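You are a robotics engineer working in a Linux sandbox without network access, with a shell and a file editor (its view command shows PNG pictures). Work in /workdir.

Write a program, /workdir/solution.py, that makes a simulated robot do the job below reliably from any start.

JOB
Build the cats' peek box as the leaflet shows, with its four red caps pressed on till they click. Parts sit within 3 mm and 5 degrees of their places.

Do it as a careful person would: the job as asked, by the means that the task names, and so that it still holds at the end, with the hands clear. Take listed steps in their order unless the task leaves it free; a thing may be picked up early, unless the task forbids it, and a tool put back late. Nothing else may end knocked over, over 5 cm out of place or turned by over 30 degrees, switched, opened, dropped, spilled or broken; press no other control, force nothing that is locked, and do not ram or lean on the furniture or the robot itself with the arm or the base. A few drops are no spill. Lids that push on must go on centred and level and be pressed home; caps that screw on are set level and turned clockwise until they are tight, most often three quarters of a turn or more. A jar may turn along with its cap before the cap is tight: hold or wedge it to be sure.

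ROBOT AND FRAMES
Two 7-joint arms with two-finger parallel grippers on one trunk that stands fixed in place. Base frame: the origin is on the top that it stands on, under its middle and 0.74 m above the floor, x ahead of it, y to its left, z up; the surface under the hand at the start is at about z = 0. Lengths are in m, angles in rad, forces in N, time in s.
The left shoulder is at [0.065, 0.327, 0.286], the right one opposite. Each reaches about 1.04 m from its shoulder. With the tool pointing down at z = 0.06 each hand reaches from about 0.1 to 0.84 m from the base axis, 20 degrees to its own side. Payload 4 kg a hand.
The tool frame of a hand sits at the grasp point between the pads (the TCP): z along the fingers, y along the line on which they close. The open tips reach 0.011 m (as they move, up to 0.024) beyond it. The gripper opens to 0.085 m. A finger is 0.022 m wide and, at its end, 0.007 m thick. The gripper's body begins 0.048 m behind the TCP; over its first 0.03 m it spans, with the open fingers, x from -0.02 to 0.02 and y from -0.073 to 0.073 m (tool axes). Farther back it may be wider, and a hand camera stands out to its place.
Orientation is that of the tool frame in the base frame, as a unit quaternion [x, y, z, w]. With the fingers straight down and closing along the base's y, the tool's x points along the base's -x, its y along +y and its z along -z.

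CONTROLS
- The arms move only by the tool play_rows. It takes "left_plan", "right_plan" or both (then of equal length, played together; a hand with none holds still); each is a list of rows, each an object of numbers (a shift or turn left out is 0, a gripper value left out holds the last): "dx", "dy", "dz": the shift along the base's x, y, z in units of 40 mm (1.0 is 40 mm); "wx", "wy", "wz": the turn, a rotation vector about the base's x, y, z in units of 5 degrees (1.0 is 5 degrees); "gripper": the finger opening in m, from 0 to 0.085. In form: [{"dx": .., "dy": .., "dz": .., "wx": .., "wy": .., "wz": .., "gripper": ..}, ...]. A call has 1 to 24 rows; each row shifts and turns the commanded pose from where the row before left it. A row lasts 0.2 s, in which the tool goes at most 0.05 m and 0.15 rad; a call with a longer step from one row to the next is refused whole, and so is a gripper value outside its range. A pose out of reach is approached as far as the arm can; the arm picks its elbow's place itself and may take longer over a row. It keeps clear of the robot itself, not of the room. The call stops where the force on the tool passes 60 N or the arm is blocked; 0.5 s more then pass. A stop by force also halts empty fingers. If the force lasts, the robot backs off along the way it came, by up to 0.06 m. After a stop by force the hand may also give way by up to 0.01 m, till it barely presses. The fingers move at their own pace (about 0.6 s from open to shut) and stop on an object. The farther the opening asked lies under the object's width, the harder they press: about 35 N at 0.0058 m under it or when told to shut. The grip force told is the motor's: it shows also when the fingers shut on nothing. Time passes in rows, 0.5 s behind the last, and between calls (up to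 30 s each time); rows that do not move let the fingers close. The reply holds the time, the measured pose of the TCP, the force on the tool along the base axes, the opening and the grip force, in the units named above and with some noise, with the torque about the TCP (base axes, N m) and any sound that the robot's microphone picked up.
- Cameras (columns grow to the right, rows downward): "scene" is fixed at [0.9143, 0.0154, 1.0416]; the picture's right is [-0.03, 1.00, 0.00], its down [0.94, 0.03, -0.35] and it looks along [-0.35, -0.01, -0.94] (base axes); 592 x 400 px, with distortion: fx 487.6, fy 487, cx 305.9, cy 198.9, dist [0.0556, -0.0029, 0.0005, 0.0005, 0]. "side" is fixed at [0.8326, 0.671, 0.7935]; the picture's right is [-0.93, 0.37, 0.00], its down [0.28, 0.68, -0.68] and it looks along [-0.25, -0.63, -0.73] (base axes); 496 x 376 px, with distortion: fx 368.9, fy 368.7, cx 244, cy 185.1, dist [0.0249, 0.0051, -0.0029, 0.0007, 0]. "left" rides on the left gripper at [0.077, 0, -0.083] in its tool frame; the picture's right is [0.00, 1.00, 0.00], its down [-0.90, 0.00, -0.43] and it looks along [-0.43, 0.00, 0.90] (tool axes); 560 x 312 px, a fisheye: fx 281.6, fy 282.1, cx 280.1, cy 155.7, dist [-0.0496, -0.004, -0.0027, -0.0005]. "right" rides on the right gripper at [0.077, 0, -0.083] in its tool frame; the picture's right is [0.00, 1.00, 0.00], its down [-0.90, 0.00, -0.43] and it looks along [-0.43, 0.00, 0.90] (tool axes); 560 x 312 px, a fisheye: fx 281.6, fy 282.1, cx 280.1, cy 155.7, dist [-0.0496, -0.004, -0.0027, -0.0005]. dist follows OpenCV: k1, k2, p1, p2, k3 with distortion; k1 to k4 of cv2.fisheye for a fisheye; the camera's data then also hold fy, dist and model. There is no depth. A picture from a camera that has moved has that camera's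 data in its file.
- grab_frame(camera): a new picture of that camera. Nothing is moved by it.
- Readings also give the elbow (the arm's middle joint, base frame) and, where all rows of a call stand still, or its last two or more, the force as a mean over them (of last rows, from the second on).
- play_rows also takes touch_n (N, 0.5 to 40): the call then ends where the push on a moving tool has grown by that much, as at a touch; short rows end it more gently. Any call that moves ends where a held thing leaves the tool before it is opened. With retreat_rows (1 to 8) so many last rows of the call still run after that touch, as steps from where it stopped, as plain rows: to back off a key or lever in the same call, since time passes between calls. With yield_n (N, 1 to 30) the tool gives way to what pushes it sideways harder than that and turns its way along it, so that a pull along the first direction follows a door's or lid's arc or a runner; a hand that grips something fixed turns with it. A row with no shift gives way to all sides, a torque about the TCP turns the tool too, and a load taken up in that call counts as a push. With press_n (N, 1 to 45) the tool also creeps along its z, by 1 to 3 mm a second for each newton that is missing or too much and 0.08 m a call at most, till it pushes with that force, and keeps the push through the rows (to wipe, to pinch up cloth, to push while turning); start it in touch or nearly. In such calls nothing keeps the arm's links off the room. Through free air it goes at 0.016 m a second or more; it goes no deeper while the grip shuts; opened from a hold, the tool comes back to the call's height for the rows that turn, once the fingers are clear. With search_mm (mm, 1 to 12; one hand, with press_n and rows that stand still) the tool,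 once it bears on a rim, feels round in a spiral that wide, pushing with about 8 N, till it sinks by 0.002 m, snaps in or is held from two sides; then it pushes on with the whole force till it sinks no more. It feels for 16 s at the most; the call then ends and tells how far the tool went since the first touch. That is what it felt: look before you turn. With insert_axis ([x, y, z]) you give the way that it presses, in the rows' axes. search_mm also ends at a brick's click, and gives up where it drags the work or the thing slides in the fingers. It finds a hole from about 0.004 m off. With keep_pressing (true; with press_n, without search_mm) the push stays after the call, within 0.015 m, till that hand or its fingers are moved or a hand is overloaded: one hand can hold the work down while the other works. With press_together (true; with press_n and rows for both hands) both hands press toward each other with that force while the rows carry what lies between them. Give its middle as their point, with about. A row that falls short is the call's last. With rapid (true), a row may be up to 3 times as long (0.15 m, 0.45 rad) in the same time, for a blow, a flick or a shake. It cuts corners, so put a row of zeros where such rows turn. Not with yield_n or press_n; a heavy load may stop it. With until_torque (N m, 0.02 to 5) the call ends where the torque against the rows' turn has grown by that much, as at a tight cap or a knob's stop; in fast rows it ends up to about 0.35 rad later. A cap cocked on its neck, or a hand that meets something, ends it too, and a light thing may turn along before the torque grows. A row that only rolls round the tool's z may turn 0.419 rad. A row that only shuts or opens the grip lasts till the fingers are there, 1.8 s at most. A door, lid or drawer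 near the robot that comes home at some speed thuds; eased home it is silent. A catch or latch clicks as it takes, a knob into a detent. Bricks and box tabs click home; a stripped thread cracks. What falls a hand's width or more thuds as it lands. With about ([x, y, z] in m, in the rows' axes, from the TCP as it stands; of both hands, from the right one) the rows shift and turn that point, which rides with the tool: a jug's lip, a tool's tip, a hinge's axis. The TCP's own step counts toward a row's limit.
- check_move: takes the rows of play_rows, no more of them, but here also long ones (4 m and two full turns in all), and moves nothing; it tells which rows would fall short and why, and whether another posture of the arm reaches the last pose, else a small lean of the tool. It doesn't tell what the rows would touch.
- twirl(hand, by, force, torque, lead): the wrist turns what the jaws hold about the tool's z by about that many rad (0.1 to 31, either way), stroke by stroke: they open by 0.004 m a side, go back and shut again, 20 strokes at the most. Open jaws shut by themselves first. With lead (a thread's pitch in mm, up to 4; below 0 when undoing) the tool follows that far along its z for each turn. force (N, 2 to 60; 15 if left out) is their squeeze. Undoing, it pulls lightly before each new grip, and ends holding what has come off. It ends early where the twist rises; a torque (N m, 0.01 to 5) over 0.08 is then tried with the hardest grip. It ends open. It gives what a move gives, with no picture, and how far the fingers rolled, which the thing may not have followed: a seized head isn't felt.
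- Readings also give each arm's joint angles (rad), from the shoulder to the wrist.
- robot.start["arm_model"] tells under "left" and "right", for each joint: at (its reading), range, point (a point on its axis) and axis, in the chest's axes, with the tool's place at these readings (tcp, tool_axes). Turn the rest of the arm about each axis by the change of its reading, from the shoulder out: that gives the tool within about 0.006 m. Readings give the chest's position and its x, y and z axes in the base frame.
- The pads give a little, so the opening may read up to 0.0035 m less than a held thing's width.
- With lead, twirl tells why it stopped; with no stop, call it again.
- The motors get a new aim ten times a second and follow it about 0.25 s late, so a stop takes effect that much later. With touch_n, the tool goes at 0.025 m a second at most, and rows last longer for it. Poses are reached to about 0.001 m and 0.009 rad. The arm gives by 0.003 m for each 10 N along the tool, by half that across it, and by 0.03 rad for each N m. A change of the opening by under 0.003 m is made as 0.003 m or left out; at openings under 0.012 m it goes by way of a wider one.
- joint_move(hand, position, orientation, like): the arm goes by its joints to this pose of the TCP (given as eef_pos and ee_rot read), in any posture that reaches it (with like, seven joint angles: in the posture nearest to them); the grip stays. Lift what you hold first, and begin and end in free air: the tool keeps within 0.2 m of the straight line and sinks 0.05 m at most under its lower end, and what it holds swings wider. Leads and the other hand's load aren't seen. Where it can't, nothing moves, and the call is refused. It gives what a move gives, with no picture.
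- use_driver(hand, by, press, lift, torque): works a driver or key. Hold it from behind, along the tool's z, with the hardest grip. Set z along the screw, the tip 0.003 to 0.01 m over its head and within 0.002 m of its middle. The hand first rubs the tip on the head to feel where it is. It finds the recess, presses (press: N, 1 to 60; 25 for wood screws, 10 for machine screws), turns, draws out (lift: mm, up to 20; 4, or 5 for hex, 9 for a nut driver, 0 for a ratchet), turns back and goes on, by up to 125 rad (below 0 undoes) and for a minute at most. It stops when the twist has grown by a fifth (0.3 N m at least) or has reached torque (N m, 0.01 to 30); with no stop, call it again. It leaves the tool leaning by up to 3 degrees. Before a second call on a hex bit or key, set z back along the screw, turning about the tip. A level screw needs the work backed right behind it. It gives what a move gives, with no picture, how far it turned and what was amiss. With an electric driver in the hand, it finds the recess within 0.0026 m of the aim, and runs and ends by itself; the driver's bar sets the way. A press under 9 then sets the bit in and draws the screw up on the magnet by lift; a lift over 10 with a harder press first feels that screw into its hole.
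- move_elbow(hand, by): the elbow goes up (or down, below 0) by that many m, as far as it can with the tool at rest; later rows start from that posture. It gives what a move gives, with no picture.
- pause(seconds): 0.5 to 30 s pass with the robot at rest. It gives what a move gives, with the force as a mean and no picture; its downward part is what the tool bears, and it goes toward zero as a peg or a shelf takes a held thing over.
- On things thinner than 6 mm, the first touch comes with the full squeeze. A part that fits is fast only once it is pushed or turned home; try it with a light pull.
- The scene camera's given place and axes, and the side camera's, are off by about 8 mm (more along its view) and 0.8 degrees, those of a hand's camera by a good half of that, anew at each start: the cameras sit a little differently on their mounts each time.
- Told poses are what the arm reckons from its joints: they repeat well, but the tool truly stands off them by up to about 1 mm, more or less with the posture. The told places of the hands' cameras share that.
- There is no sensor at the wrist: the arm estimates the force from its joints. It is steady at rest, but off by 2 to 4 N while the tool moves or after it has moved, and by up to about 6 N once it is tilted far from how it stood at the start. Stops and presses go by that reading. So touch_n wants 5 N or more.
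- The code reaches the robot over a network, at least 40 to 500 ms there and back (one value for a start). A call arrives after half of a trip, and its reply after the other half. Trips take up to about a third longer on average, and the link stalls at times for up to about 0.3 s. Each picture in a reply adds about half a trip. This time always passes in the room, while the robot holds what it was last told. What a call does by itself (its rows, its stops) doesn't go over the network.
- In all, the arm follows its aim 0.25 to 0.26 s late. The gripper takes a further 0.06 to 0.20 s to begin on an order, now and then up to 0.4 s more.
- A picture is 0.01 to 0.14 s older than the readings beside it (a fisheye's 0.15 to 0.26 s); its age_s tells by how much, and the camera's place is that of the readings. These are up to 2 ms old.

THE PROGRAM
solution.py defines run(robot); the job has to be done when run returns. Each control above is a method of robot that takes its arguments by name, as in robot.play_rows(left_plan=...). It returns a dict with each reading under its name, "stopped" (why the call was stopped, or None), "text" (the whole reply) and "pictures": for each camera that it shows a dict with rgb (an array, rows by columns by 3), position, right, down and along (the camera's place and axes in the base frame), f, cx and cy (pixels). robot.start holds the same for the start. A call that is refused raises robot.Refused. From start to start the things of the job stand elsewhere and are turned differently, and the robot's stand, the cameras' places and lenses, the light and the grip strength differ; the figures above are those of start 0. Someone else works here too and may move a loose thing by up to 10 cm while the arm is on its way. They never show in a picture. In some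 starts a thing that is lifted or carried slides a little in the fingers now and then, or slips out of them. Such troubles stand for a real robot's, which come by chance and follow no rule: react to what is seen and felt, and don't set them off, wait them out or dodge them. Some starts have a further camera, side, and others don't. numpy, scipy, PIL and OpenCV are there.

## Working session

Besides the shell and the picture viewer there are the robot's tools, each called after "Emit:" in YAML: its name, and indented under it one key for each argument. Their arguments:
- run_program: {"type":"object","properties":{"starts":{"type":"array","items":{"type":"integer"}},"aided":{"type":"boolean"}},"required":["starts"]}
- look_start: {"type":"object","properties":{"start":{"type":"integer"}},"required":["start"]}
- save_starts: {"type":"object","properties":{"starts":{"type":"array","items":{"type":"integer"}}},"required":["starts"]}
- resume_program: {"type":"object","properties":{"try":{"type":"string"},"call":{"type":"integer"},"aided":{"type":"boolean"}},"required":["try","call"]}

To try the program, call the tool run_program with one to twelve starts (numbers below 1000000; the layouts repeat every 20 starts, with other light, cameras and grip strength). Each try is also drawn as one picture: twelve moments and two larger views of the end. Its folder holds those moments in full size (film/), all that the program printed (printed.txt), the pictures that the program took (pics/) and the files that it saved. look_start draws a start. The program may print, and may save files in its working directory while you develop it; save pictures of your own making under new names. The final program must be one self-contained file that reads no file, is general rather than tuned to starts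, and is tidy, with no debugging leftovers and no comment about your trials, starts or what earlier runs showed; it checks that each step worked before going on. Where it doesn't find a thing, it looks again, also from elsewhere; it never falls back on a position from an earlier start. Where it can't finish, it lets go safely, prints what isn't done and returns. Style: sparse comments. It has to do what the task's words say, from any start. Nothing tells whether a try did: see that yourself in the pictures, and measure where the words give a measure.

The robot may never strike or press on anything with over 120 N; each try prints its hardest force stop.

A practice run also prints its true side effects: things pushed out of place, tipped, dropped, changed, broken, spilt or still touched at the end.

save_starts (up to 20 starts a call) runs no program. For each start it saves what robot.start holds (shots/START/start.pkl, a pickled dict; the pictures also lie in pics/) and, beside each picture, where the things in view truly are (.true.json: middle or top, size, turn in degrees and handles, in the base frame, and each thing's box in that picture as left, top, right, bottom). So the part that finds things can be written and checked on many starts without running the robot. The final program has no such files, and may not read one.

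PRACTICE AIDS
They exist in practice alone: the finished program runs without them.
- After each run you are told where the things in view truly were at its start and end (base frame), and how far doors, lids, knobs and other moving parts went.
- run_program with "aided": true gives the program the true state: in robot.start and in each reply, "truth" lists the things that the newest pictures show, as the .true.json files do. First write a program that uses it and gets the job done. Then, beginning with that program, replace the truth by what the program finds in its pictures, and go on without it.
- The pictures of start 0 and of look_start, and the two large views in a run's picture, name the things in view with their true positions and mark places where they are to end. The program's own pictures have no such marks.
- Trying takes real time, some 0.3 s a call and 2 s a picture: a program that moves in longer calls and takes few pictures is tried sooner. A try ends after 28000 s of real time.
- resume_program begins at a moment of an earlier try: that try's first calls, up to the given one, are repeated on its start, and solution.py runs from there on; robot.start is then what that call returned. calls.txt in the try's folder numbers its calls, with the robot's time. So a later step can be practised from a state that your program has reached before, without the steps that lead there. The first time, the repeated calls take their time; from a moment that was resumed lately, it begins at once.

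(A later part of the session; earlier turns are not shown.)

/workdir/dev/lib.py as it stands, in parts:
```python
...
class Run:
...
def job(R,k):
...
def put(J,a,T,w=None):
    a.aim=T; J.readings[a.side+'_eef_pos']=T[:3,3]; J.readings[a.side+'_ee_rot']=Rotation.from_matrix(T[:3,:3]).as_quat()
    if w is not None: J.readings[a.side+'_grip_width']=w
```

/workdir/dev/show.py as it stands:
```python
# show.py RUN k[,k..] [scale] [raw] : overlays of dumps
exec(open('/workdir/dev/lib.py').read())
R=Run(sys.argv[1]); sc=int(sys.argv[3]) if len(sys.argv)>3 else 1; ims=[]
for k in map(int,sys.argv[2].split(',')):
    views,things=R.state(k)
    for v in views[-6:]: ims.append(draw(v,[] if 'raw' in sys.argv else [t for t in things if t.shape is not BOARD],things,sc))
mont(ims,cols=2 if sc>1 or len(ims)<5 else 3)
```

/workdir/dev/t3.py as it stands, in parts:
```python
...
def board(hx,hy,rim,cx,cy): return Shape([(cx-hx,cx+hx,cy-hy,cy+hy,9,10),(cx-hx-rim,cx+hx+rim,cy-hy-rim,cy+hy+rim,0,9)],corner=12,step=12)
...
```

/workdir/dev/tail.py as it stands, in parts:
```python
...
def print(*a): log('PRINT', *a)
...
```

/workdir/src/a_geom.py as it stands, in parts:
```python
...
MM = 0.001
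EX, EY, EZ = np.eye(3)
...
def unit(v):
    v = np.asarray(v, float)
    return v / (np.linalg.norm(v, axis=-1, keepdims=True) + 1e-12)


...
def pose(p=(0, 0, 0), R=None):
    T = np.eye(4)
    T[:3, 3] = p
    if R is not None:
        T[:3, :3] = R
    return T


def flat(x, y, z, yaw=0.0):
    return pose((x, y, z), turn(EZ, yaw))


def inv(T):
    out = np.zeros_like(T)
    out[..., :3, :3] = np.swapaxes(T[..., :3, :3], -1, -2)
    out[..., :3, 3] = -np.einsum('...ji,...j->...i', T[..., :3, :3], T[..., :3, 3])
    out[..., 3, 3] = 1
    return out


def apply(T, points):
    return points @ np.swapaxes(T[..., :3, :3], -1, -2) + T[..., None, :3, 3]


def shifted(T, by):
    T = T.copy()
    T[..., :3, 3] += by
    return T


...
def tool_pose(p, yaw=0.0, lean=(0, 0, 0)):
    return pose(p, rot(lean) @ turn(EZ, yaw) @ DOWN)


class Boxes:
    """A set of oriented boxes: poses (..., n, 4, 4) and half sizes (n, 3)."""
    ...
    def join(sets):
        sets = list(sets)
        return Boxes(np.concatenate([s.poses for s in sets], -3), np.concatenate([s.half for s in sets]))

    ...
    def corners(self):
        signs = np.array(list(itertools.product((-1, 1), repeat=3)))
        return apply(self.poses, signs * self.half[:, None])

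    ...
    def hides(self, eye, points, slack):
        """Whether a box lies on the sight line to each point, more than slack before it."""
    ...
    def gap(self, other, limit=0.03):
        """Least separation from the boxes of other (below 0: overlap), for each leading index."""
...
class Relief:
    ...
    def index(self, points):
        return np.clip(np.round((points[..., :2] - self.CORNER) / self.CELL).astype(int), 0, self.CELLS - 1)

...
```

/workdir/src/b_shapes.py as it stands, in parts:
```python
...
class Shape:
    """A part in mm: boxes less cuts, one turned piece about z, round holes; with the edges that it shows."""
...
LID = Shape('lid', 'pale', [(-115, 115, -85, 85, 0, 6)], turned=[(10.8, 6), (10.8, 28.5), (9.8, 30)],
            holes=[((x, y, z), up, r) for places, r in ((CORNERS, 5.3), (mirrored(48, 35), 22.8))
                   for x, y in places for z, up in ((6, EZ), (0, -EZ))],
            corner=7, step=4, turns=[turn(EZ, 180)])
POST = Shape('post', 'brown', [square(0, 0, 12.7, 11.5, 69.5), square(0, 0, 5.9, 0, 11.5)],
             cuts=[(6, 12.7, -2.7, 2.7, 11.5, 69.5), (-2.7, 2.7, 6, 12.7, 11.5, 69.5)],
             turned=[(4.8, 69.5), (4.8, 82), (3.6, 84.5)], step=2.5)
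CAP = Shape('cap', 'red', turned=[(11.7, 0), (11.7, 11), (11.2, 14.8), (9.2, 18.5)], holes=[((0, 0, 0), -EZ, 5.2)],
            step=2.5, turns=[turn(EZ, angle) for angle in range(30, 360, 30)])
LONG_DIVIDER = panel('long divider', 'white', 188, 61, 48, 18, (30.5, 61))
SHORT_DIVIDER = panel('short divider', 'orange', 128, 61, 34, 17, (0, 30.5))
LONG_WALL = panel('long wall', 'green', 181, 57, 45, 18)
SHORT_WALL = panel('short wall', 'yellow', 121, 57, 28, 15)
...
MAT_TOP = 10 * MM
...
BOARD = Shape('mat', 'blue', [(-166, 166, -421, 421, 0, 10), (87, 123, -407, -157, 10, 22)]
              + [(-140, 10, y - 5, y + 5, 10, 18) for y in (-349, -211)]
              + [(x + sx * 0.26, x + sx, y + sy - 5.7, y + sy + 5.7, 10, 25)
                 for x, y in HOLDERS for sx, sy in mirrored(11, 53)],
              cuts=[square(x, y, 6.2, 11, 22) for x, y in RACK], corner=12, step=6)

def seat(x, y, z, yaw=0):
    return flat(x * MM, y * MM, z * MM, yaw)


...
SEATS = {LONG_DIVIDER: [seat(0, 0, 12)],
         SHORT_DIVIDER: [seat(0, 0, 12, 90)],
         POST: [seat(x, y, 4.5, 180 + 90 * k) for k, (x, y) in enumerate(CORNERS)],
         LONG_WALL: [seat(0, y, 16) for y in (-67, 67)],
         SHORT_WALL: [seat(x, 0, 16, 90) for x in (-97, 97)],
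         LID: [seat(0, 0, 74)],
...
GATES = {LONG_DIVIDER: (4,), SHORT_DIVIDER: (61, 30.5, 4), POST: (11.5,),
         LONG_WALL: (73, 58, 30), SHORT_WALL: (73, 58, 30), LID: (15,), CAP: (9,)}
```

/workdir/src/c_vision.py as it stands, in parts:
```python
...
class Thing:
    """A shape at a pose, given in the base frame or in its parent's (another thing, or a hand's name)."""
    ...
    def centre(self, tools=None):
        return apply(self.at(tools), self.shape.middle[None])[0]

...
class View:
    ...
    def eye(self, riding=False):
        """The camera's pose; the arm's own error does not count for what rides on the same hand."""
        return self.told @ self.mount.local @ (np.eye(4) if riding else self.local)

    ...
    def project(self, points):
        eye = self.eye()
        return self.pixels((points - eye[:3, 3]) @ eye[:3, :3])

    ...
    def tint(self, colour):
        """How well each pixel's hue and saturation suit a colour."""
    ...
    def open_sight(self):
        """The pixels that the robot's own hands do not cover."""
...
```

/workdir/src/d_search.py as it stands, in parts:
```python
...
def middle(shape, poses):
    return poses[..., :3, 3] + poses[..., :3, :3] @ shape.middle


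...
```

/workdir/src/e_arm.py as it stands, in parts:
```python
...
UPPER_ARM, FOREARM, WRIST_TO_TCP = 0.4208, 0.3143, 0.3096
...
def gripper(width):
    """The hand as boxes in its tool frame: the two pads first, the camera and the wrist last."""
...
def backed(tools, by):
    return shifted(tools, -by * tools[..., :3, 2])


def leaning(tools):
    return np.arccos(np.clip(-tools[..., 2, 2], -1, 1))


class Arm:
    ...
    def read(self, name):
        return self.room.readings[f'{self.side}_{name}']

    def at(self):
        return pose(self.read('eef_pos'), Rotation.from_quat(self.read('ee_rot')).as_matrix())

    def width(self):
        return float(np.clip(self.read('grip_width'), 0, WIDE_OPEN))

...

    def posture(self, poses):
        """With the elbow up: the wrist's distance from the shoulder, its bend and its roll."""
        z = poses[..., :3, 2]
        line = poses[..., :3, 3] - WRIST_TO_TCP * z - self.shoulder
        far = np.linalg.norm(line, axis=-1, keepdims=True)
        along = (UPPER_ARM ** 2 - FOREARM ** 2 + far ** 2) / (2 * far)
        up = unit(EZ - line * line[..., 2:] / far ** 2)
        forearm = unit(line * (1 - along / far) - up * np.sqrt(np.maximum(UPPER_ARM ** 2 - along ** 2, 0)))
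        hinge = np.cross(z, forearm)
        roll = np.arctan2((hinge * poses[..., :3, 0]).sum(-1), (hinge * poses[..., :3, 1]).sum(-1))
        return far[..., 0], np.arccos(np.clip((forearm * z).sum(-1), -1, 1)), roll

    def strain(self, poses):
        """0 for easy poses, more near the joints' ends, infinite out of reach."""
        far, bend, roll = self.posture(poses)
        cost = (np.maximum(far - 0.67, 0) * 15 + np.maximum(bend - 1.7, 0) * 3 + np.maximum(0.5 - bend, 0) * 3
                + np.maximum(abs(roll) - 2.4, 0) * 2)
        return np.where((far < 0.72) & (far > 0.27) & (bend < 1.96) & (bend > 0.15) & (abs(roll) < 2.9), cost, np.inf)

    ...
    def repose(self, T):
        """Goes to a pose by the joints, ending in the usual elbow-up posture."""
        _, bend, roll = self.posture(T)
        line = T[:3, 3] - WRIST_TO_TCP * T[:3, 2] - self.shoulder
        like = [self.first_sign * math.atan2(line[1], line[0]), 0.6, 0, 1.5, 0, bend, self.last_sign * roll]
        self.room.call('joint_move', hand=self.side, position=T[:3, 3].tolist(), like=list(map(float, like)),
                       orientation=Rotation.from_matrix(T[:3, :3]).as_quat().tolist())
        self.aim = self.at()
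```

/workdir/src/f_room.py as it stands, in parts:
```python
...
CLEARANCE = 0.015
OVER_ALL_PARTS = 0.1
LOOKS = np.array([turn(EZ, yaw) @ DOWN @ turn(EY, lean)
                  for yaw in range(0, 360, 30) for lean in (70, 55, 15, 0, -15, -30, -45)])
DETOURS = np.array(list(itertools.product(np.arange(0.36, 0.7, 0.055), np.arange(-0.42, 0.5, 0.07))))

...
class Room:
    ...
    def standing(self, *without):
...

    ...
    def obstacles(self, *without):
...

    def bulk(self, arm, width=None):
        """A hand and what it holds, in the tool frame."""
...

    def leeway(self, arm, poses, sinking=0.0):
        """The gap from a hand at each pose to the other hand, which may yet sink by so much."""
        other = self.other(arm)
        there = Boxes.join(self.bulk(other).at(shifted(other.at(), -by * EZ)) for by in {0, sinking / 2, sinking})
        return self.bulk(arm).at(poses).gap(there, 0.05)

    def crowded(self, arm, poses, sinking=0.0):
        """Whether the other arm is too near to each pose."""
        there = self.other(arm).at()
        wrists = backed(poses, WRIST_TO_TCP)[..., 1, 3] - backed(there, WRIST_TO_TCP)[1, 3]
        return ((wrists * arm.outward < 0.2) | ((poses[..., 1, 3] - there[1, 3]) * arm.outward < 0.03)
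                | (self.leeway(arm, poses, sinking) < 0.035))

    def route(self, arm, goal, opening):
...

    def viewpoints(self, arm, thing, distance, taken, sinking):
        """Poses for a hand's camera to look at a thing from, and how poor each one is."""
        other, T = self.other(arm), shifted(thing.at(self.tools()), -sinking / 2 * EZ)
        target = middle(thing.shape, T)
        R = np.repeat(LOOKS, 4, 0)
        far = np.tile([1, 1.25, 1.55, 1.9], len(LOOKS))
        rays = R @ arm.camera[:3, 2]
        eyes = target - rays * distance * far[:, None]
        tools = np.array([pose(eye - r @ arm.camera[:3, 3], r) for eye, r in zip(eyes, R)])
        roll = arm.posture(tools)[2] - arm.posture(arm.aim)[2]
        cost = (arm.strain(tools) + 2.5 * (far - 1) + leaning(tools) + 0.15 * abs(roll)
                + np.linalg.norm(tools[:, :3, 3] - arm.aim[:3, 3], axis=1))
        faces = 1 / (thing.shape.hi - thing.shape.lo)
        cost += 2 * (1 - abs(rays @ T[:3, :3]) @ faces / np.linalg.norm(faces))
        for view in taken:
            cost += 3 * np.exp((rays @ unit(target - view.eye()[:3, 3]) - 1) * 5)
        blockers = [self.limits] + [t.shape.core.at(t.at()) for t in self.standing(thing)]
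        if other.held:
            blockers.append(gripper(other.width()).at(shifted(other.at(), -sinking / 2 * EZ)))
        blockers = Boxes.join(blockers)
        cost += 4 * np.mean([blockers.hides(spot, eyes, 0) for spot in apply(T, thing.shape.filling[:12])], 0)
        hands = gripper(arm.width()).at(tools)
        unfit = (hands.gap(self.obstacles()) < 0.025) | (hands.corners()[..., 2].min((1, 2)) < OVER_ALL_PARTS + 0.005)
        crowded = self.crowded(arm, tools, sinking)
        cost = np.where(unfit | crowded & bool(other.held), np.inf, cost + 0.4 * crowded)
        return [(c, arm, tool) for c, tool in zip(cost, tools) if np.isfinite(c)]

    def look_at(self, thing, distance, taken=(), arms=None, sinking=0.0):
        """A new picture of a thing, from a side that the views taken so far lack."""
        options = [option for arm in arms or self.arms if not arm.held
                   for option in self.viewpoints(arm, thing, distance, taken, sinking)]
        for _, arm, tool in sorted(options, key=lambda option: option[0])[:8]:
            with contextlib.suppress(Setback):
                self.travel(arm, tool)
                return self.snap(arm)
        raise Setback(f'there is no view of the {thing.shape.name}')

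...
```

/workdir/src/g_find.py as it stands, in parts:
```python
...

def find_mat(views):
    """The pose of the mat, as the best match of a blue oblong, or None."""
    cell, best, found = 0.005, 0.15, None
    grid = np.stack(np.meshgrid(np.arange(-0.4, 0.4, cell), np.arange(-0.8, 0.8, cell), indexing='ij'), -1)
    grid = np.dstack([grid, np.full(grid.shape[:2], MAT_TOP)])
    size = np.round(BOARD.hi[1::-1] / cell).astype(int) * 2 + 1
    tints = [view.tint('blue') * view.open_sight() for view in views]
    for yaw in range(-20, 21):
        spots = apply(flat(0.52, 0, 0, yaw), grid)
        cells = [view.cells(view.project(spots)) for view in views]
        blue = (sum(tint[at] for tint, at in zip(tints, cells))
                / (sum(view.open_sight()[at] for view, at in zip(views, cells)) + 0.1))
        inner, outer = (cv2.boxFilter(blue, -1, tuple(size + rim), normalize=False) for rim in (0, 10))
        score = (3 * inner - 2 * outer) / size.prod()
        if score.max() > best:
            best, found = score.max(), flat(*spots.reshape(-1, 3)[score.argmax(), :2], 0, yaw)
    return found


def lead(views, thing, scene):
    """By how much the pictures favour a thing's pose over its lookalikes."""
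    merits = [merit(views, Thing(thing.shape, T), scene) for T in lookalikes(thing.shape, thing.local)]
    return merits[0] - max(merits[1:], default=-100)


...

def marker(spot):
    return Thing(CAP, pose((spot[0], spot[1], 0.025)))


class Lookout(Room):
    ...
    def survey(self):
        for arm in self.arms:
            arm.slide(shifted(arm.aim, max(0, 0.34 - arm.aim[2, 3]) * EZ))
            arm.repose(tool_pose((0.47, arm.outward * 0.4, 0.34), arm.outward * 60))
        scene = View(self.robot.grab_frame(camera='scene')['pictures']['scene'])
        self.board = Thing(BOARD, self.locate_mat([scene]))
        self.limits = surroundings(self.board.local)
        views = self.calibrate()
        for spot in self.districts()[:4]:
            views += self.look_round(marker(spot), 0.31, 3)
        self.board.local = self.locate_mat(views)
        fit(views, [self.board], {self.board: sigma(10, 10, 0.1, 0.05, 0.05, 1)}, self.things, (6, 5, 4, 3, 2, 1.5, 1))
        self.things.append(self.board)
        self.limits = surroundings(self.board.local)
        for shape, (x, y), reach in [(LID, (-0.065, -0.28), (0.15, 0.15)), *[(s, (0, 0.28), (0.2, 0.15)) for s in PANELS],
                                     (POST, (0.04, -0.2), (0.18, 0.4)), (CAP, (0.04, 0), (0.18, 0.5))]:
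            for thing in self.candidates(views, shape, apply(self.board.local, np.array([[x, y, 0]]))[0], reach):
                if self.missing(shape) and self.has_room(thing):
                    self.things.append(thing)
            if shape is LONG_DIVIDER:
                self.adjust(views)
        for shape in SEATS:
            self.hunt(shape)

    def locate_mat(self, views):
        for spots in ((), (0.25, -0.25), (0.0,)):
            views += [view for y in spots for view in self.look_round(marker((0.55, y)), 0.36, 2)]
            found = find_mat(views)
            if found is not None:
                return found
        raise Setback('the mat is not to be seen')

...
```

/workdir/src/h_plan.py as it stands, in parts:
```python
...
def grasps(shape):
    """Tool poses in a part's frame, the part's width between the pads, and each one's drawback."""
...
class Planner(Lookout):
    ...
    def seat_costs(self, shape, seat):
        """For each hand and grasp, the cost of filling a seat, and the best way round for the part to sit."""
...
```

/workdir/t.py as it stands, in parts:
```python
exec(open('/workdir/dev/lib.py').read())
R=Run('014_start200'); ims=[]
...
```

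View /workdir/start0/pics/000_scene.png

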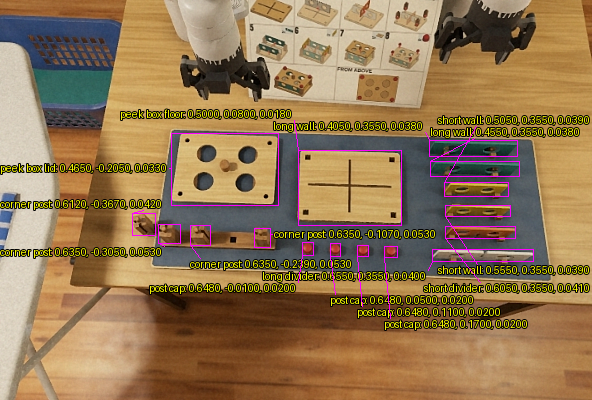

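```bash
cd /workdir && ls runs/ && grep -n -E "gauge|THREAD|PLAN|take" runs/014_start200*/log.txt | head -40 | cut -c1-220
```

```text
002_start0
003_start0
004_start1
005_start1
006_start2
006_start3
006_start4
006_start5
007_start2
008_start20
008_start22
008_start24
008_start25
008_start27
008_start28
008_start37
008_start42
009_start101
009_start103
009_start106
009_start109
009_start111
009_start113
009_start115
009_start116
010_start0
010_start116
011_start200
011_start201
011_start209
011_start216
012_start200
013_start200
014_start200
014_start205
32:[87 207] PLAN long divider 0.0 [654 355  10] z[-0.  0.  1.] yaw-90 seat [ 0.  0. 12.] left [-20   0  67] z[ 0.  0. -1.] yaw180 lean 0 0 cpu 0.4 #13
33:[92 217] take left err [ 0.55 -0.14  0.61  0.2   0.25 -0.04] true[ 0.6 -1.4 -0.5] yaw90.0 tilt0
35:[105 244] gauge [0.61 0.63 0.88] inhand [-2.6  0.3  1.4 -0.1 -0.2  0.1] floor [-0.9  0.2 -0.  -0. ] obs [0.7 0.2 0.8] err [-0.4  2.9 20.8  0.6 -0.   0.3] #14
37:[108 246] gauge [0.54 0.58 0.9 ] inhand [-2.6  0.2  1.2  0.1 -0.1  0. ] floor [0.1 0.2 0.1 0. ] obs [0.5 0.5 0.9] err [-0.4 -0.  12.8 -0.   0.2 -0.2] #15
42:[113 252] gauge [0.6  0.62 0.89] inhand [-1.9  0.1  0.7  0.4  1.  -0. ] floor [ 0.1  0.1  0.1 -0. ] obs [0.5 0.6 0.4] err [ 0.  -0.7  0.1 -1.3 -0.1 -0.2] #16
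47:[119 258] gauge [0.65 0.64 0.88] inhand [-1.1 -0.   0.2  0.5  1.9  0. ] floor [-0.1 -0.1 -0.1  0. ] obs [0.6 0.7 0.7] err [ 0.1 -0.2  1.7 -1.4 -0.2  0.2] #17
52:[125 265] gauge [0.58 0.65 0.88] inhand [-0.6  0.1  0.2  0.5  2.4 -0. ] floor [ 0.1 -0.1  0.2  0. ] obs [0.7 0.9 0.3] err [ 0.3 -0.2  2.4 -1.1 -0.1 -0.2] #18
57:[131 272] gauge [0.59 0.67 0.88] inhand [-0.5 -0.   0.3  0.5  3.   0. ] floor [ 0.   0.2 -0.4 -0.1] obs [0.5 0.4 0.7] err [ 0.3  1.   3.6 -0.3 -0.   0.3] #19
62:[137 278] gauge [0.6  0.66 0.88] inhand [-0.7 -0.1  0.6  0.6  3.2 -0. ] floor [0.1 0.1 0.1 0. ] obs [0.3 0.5 0.6] err [ 0.3  1.5  3.3 -0.4 -0.3  0.1] #20
67:[143 284] gauge [0.63 0.66 0.88] inhand [ 0.2 -0.4  1.3  0.8  3.9  0. ] floor [-0.1  0.  -0.1 -0. ] obs [0.5 0.7 0.8] err [ 0.2 -0.7  2.5 -0.9 -0.3  0.1] #21
72:[149 291] gauge [0.58 0.65 0.9 ] inhand [ 0.3 -0.3  1.2  0.9  4.  -0.1] floor [ 0.1 -0.3  0.1  0. ] obs [0.3 0.5 0.5] err [-0.4  2.2  3.2 -0.1 -0.4 -0. ] #22
77:[155 298] gauge [0.53 0.64 0.88] inhand [ 1.7 -0.1  0.8  0.6  5.1 -0. ] floor [-0.2  0.1 -0.  -0.1] obs [0.7 0.5 0.6] err [ 1.1 -1.5  2.1 -1.5  0.2 -0. ] #23
82:[161 304] gauge [0.66 0.65 0.9 ] inhand [ 2.4 -0.3  1.5  0.9  5.6  0. ] floor [-0.2 -0.3 -0.1 -0. ] obs [0.7 0.5 0.5] err [-0.3  0.1  3.  -0.4 -0.6 -0. ] #24
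87:[167 311] gauge [0.62 0.64 0.88] inhand [ 1.8 -0.1  1.4  0.6  6.  -0. ] floor [ 0.   0.3  0.3 -0. ] obs [0.5 0.6 0.7] err [ 0.8  1.7  2.6 -0.6 -0.1 -0. ] #25
92:[173 318] gauge [0.59 0.65 0.9 ] inhand [ 3.2 -0.3  3.5  0.7  6.2  0. ] floor [-0.5 -0.1 -0.1 -0.1] obs [0.5 0.8 0.5] err [-1.3 -0.1  3.3 -0.1  0.3  0.1] #26
96:[179 324] gauge [0.6  0.62 0.88] inhand [ 3.5  0.1  2.8  0.4  7.1 -0. ] floor [ 0.3  0.1 -0.1  0. ] obs [0.4 0.5 0.5] err [ 0.4  0.3  0.4 -1.2  0.4 -0. ] #27
101:[185 331] gauge [0.61 0.63 0.88] inhand [ 3.4  0.2  2.3  0.3  7.5 -0.1] floor [-0.2  0.1 -0.   0. ] obs [0.2 0.3 0.8] err [ 0.2  2.3  2.6 -0.4 -0.   0. ] #28
106:[191 338] gauge [0.57 0.64 0.89] inhand [ 3.9  0.2  2.3  0.3  7.8 -0. ] floor [ 0.  -0.2  0.1 -0. ] obs [0.4 0.5 0.8] err [-0.2 -1.   2.9 -0.2  0.2 -0. ] #29
107:[192 340] THREAD long divider 4 tries 14
124:[256 466] PRINT Setback: there is no way to take a long divider
129:[277 508] PRINT Setback: there is no way to take a long divider
134:[298 549] PRINT Setback: there is no way to take a long divider
139:[319 590] PRINT Setback: there is no way to take a long divider
144:[340 632] PRINT Setback: there is no way to take a long divider
149:[361 673] PRINT Setback: there is no way to take a long divider
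```

```bash
cd /workdir && python3 dev/show.py 014_start200 15,16 2 && python3 -c "
from PIL import Image; print(Image.open('/workdir/v.png').size)"
```

```text
(2240, 1248)
```

View /workdir/v.png

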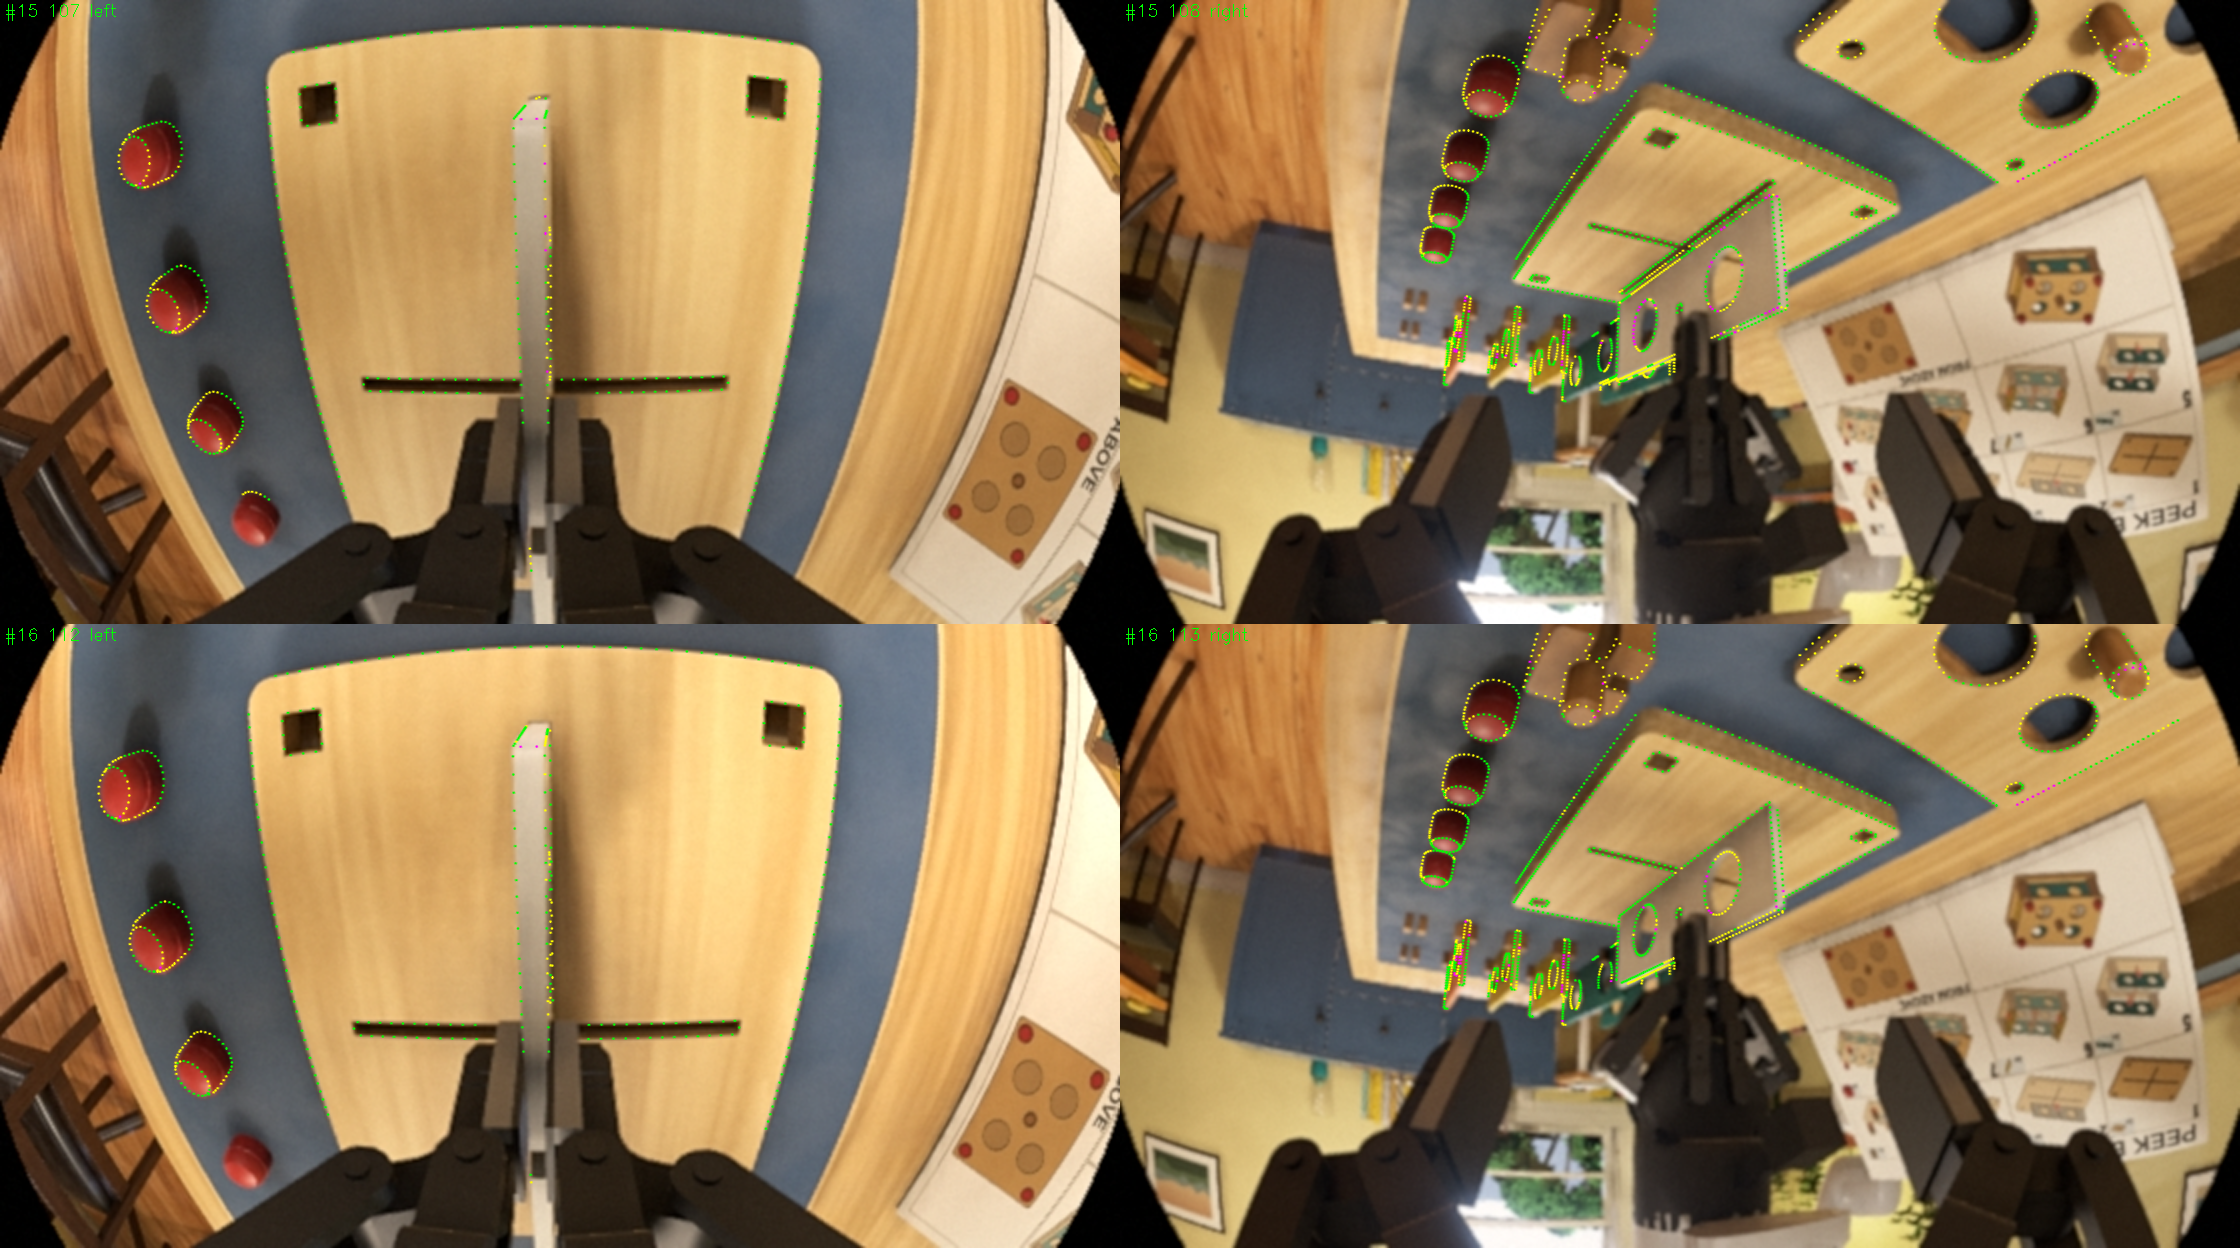

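```bash
cd /workdir && cp -r src src_v2 && python3 - <<'E'
import re
def sub(f,a,b,n=1):
    s=open(f).read(); assert s.count(a)>=1,(f,a); open(f,'w').write(s.replace(a,b) if n==0 else s.replace(a,b,n))
# --- arm skeleton
sub('src/e_arm.py','''    def posture(self, poses):
        """With the elbow up: the wrist's distance from the shoulder, its bend and its roll."""
        z = poses[..., :3, 2]
        line = poses[..., :3, 3] - WRIST_TO_TCP * z - self.shoulder
        far = np.linalg.norm(line, axis=-1, keepdims=True)
        along = (UPPER_ARM ** 2 - FOREARM ** 2 + far ** 2) / (2 * far)
        up = unit(EZ - line * line[..., 2:] / far ** 2)
        forearm = unit(line * (1 - along / far) - up * np.sqrt(np.maximum(UPPER_ARM ** 2 - along ** 2, 0)))
        hinge = np.cross(z, forearm)
        roll = np.arctan2((hinge * poses[..., :3, 0]).sum(-1), (hinge * poses[..., :3, 1]).sum(-1))
        return far[..., 0], np.arccos(np.clip((forearm * z).sum(-1), -1, 1)), roll
''','''    def joints(self, poses):
        """Where the wrist and the raised elbow are at each pose."""
        wrist = backed(poses, WRIST_TO_TCP)[..., :3, 3]
        line = wrist - self.shoulder
        far = np.linalg.norm(line, axis=-1, keepdims=True)
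        along = (UPPER_ARM ** 2 - FOREARM ** 2 + far ** 2) / (2 * far)
        up = unit(EZ - line * line[..., 2:] / far ** 2) * np.sqrt(np.maximum(UPPER_ARM ** 2 - along ** 2, 0))
        return wrist, self.shoulder + line * along / far + up

    def bones(self, poses):
        """Points along the arm, from the back of the hand to the elbow."""
        wrist, elbow = self.joints(poses)
        back = backed(poses, 0.2)[..., :3, 3]
        return np.stack([back, *np.linspace((back + wrist) / 2, wrist, 2), *np.linspace(wrist, elbow, 6)[1:]], -2)

    def posture(self, poses):
        """The wrist's distance from the shoulder, its bend and its roll."""
        z, (wrist, elbow) = poses[..., :3, 2], self.joints(poses)
        forearm = unit(wrist - elbow)
        hinge = np.cross(z, forearm)
        roll = np.arctan2((hinge * poses[..., :3, 0]).sum(-1), (hinge * poses[..., :3, 1]).sum(-1))
        return np.linalg.norm(wrist - self.shoulder, axis=-1), np.arccos(np.clip((forearm * z).sum(-1), -1, 1)), roll
''')
sub('src/e_arm.py','''        line = T[:3, 3] - WRIST_TO_TCP * T[:3, 2] - self.shoulder
        like''','''        line = self.joints(T)[0] - self.shoulder
        like''')
sub('src/f_room.py','''        there = Boxes.join(self.bulk(other).at(shifted(other.at(), -by * EZ)) for by in {0, sinking / 2, sinking})
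        return self.bulk(arm).at(poses).gap(there, 0.05)
''','''        there = [shifted(other.at(), -by * EZ) for by in {0, sinking / 2, sinking}]
        hands = self.bulk(arm).at(poses).gap(Boxes.join(self.bulk(other).at(T) for T in there), 0.05)
        between = arm.bones(poses)[:, :, None] - other.bones(np.array(there)).reshape(-1, 3)
        return np.minimum(hands, np.linalg.norm(between, axis=-1).min((1, 2)) - 0.13)
''')
sub('src/f_room.py','''        """The gap from a hand at each pose to the other hand, which may yet sink by so much."""''','''        """The gap from an arm at each pose to the other arm, whose hand may yet sink by so much."""''')
sub('src/f_room.py','''        there = self.other(arm).at()
        wrists = backed(poses, WRIST_TO_TCP)[..., 1, 3] - backed(there, WRIST_TO_TCP)[1, 3]
        return ((wrists * arm.outward < 0.2) | ((poses[..., 1, 3] - there[1, 3]) * arm.outward < 0.03)
                | (self.leeway(arm, poses, sinking) < 0.035))
''','''        other = self.other(arm)
        uncrossed = (arm.joints(poses)[0] - other.joints(other.at())[0])[:, 1] * arm.outward
        return (uncrossed < 0.08) | (self.leeway(arm, poses, sinking) < 0.035)
''')
s=open('src/f_room.py').read()
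a=s.index('    def viewpoints('); b=s.index('    def look_at(')
s=s[:a]+'''    def viewpoints(self, arm, thing, distance, taken, sinking):
        """Poses for a hand's camera to look at a thing from, and how poor each one is."""
        other, T = self.other(arm), shifted(thing.at(self.tools()), -sinking / 2 * EZ)
        target = middle(thing.shape, T)
        look, aim, far = np.array(list(itertools.product(range(len(LOOKS)), range(len(AIMS)), range(5)))).T
        R, far = LOOKS[look], 1.17 ** far
        rays = np.einsum('nij,nj->ni', R @ arm.camera[:3, :3], AIMS[aim])
        eyes = target - rays * distance * far[:, None]
        tools = np.tile(np.eye(4), (len(R), 1, 1))
        tools[:, :3, :3], tools[:, :3, 3] = R, eyes - R @ arm.camera[:3, 3]
        roll = arm.posture(tools)[2] - arm.posture(arm.aim)[2]
        faces = 1 / (thing.shape.hi - thing.shape.lo)
        face_on = abs(rays @ T[:3, :3]) @ faces / np.linalg.norm(faces)
        cost = (arm.strain(tools) + 2.5 * far / (0.3 + 0.7 * face_on) + 0.7 * leaning(tools) + 0.15 * abs(roll)
                + 8 * (1 - AIMS[aim, 2]) + 5 * np.maximum(rays[:, 2] + 0.5, 0)
                + np.linalg.norm(tools[:, :3, 3] - arm.aim[:3, 3], axis=1))
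        for view in taken:
            cost += 3 * np.exp((rays @ unit(target - view.eye()[:3, 3]) - 1) * 5)
        cost[apply(tools, gripper(arm.width()).corners().reshape(-1, 3))[..., 2].min(1) < OVER_ALL_PARTS] = np.inf
        best = np.argsort(cost)[:min(600 if other.held else 250, np.isfinite(cost).sum())]
        if not len(best):
            return []
        cost, tools, eyes = cost[best], tools[best], eyes[best]
        blockers = [self.limits] + [t.shape.core.at(t.at()) for t in self.standing(thing)]
        if other.held:
            blockers.append(gripper(other.width()).at(shifted(other.at(), -sinking / 2 * EZ)))
        blockers = Boxes.join(blockers)
        cost += 4 * np.mean([blockers.hides(spot, eyes, 0) for spot in apply(T, thing.shape.filling[:12])], 0)
        crowded = self.crowded(arm, tools, sinking)
        unfit = (gripper(arm.width()).at(tools).gap(self.obstacles()) < 0.025) | crowded & bool(other.held)
        return [(c, arm, tool) for c, tool in zip((cost + 0.4 * crowded)[~unfit], tools[~unfit])]

'''+s[b:]
s=s.replace('''                  for yaw in range(0, 360, 30) for lean in (70, 55, 15, 0, -15, -30, -45)])
''','''                  for yaw in range(0, 360, 20) for lean in (70, 55, 15, 0, -15, -30, -45)])
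AIMS = unit([(0, 0, 1), (-0.3, 0, 1), (0.3, 0, 1)])
''').replace('OVER_ALL_PARTS = 0.1\n','OVER_ALL_PARTS = 0.105\n')
open('src/f_room.py','w').write(s)
# --- mat
s=open('src/g_find.py').read()
a=s.index('def find_mat('); b=s.index('def lead(')
s=s[:a]+'''def find_mat(views, centre, reach):
    """The pose of the mat within reach (x, y) of a centre, as the best match of a blue oblong, or None."""
    cell, best, found = 0.005, 0.15, None
    span = BOARD.hi[:2] + reach + 0.03
    grid = np.stack(np.meshgrid(*(np.arange(-s, s, cell) for s in span), [MAT_TOP], indexing='ij'), -1)[:, :, 0]
    size = np.round(BOARD.hi[1::-1] / cell).astype(int) * 2 + 1
    tints = [view.tint('blue') * view.open_sight() for view in views]
    for yaw in range(-20, 21):
        spots = apply(flat(centre[0], centre[1], 0, yaw), grid)
        cells = [view.cells(view.project(spots)) for view in views]
        blue = (sum(tint[at] for tint, at in zip(tints, cells))
                / (sum(view.open_sight()[at] for view, at in zip(views, cells)) + 0.1))
        inner, outer = (cv2.boxFilter(blue, -1, tuple(size + rim), normalize=False) for rim in (0, 10))
        score = (3 * inner - 2 * outer) / size.prod() * (abs(grid[..., :2]) < reach).all(-1)
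        if score.max() > best:
            best, found = score.max(), flat(*spots.reshape(-1, 3)[score.argmax(), :2], 0, yaw)
    return found


'''+s[b:]
s=s.replace("self.board = Thing(BOARD, self.locate_mat([scene]))","self.board = Thing(BOARD, self.locate_mat([scene], (0.52, 0), (0.2, 0.35)))")
s=s.replace("self.board.local = self.locate_mat(views)","self.board.local = self.locate_mat(views, self.board.centre(), (0.06, 0.06))")
s=s.replace("def locate_mat(self, views):","def locate_mat(self, views, centre, reach):").replace("found = find_mat(views)","found = find_mat(views, centre, reach)")
s=s.replace('''def marker(spot):
    return Thing(CAP, pose((spot[0], spot[1], 0.025)))''','''def marker(spot):
    """A stand-in to look at for the patch of table round a spot."""
    return Thing(PATCH, pose((spot[0], spot[1], 0)))''')
open('src/g_find.py','w').write(s)
sub('src/b_shapes.py','''

def seat(x''','''PATCH = Shape('table', 'blue', [(-50, 50, -50, 50, 10, 50)], step=50)


def seat(x''')
E
cat > dev/w1.py <<'E'
exec(open('/workdir/dev/lib.py').read())
R=Run('014_start200'); J,views=job(R,14)
arm=J.arms[0]; part=arm.held; wat=J.arms[1]
put(J,wat,tool_pose((0.42,-0.52,0.28),-60),0.085)
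for shape in (LONG_DIVIDER,SHORT_DIVIDER,POST,LONG_WALL,SHORT_WALL,LID,CAP):
  for seat in SEATS[shape]:
    for arm in J.arms:
      wat=J.other(arm); J.things=[t for t in J.things if t is not part]; wat.held=None
      P,W,C=grasps(shape); c,ss=J.seat_costs(shape,seat)[arm]; g=(c+C+3*leaning(P)).argmin()
      if not np.isfinite(c[g]): print(shape.name,arm.side,'none'); continue
      part=Thing(shape,inv(P[g]),arm.side); arm.held=part; J.things.append(part)
      hover=GATES[shape][0]*MM+0.018
      put(J,arm,shifted(J.floor.at()@ss[g]@P[g],hover*EZ),W[g]); put(J,wat,tool_pose((0.42,wat.outward*0.52,0.28),wat.outward*60),0.085)
      t=time.time(); o=J.viewpoints(wat,part,0.17+shape.radius/3,[],hover)
      if not o: print(shape.name,arm.side,'no view'); arm.held=None; continue
      c0,_,T=min(o,key=lambda o:o[0]); e=(T@wat.camera)[:3,3]; d=part.centre(J.tools())-hover/2*EZ-e
      print(shape.name,(seat[:2,3]*1000).round(),arm.side,'cost %.1f'%c0,'n',len(o),'dist %.2f'%np.linalg.norm(d),'ray',unit(d),'tcp',T[:3,3],'lean %.0f'%np.degrees(leaning(T)),'t %.1f'%(time.time()-t)); arm.held=None
    J.things=[t for t in J.things if t is not part]+[Thing(shape,seat,J.floor)]
E
python3 dev/w1.py
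```

```text
long divider [0. 0.] left cost 5.9 n 11 dist 0.33 ray [ 0.77  0.28 -0.57] tcp [0.35 0.03 0.21] lean 30 t 0.2
long divider [0. 0.] right cost 5.5 n 32 dist 0.28 ray [ 0.77 -0.28 -0.57] tcp [0.39 0.12 0.19] lean 30 t 0.2
short divider [0. 0.] left cost 5.3 n 104 dist 0.27 ray [ 0.14  0.81 -0.57] tcp [ 0.48 -0.03  0.21] lean 30 t 0.2
short divider [0. 0.] right cost 5.1 n 74 dist 0.27 ray [ 0.14 -0.81 -0.57] tcp [0.48 0.19 0.21] lean 30 t 0.2
post [97. 67.] left cost 7.0 n 36 dist 0.25 ray [-0.47  0.82 -0.33] tcp [0.49 0.07 0.15] lean 45 t 0.2
post [97. 67.] right cost 6.8 n 10 dist 0.30 ray [-0.41 -0.71 -0.57] tcp [0.5  0.29 0.21] lean 30 t 0.2
post [-97.  67.] left cost 6.1 n 14 dist 0.30 ray [ 0.14  0.81 -0.57] tcp [ 0.41 -0.15  0.21] lean 30 t 0.2
post [-97.  67.] right cost 7.1 n 5 dist 0.30 ray [-0.35 -0.61 -0.71] tcp [0.51 0.12 0.18] lean 70 t 0.2
post [-97. -67.] left cost 5.7 n 29 dist 0.30 ray [ 0.79  0.29 -0.54] tcp [ 0.44 -0.1   0.2 ] lean 30 t 0.2
post [-97. -67.] right cost 6.4 n 37 dist 0.30 ray [ 0.77 -0.28 -0.57] tcp [0.44 0.03 0.21] lean 30 t 0.2
post [ 97. -67.] left cost 6.8 n 85 dist 0.30 ray [-0.4   0.61 -0.68] tcp [0.68 0.05 0.17] lean 70 t 0.2
post [ 97. -67.] right cost 7.2 n 12 dist 0.30 ray [ 0.41 -0.71 -0.57] tcp [0.5  0.3  0.21] lean 30 t 0.2
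long wall [  0. -67.] left cost 5.9 n 23 dist 0.28 ray [ 0.89  0.32 -0.33] tcp [0.43 0.03 0.19] lean 45 t 0.2
long wall [  0. -67.] right cost 5.1 n 34 dist 0.28 ray [ 0.79 -0.29 -0.54] tcp [0.46 0.16 0.22] lean 30 t 0.2
long wall [ 0. 67.] left cost 6.7 n 8 dist 0.38 ray [ 0.77  0.28 -0.57] tcp [0.24 0.01 0.28] lean 30 t 0.2
long wall [ 0. 67.] right cost 5.6 n 32 dist 0.28 ray [-0.79 -0.29 -0.54] tcp [0.57 0.09 0.22] lean 30 t 0.2
short wall [-97.   0.] left cost 5.2 n 76 dist 0.26 ray [ 0.14  0.81 -0.57] tcp [ 0.48 -0.13  0.22] lean 30 t 0.2
short wall [-97.   0.] right cost 5.2 n 84 dist 0.26 ray [ 0.14 -0.81 -0.57] tcp [0.48 0.09 0.22] lean 30 t 0.2
short wall [97.  0.] left cost 5.4 n 136 dist 0.26 ray [ 0.14  0.81 -0.57] tcp [0.48 0.07 0.22] lean 30 t 0.2
short wall [97.  0.] right cost 5.0 n 58 dist 0.26 ray [-0.14 -0.81 -0.57] tcp [0.52 0.28 0.22] lean 30 t 0.2
lid [0. 0.] left cost 5.9 n 45 dist 0.25 ray [-0.35  0.61 -0.71] tcp [ 0.56 -0.03  0.2 ] lean 70 t 0.2
lid [0. 0.] right cost 5.5 n 12 dist 0.25 ray [-0.12 -0.69 -0.71] tcp [0.52 0.21 0.2 ] lean 70 t 0.2
cap [97. 67.] left cost 5.8 n 5 dist 0.24 ray [-0.33  0.65 -0.68] tcp [0.47 0.05 0.18] lean 70 t 0.2
cap right no view
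cap [-97.  67.] left cost 8.6 n 1 dist 0.24 ray [-0.58  0.44 -0.68] tcp [ 0.55 -0.08  0.18] lean 70 t 0.2
cap [-97.  67.] right cost 5.3 n 2 dist 0.24 ray [-0.35 -0.61 -0.71] tcp [0.49 0.09 0.18] lean 70 t 0.2
cap [-97. -67.] left cost 8.3 n 3 dist 0.28 ray [-0.12  0.69 -0.71] tcp [ 0.59 -0.16  0.21] lean 70 t 0.2
cap [-97. -67.] right cost 5.0 n 11 dist 0.24 ray [-0.12 -0.69 -0.71] tcp [0.58 0.1  0.18] lean 70 t 0.2
cap [ 97. -67.] left cost 6.6 n 65 dist 0.28 ray [-0.4   0.61 -0.68] tcp [0.67 0.06 0.21] lean 70 t 0.2
cap [ 97. -67.] right cost 4.5 n 9 dist 0.21 ray [-0.12 -0.69 -0.71] tcp [0.58 0.27 0.16] lean 70 t 0.2
```

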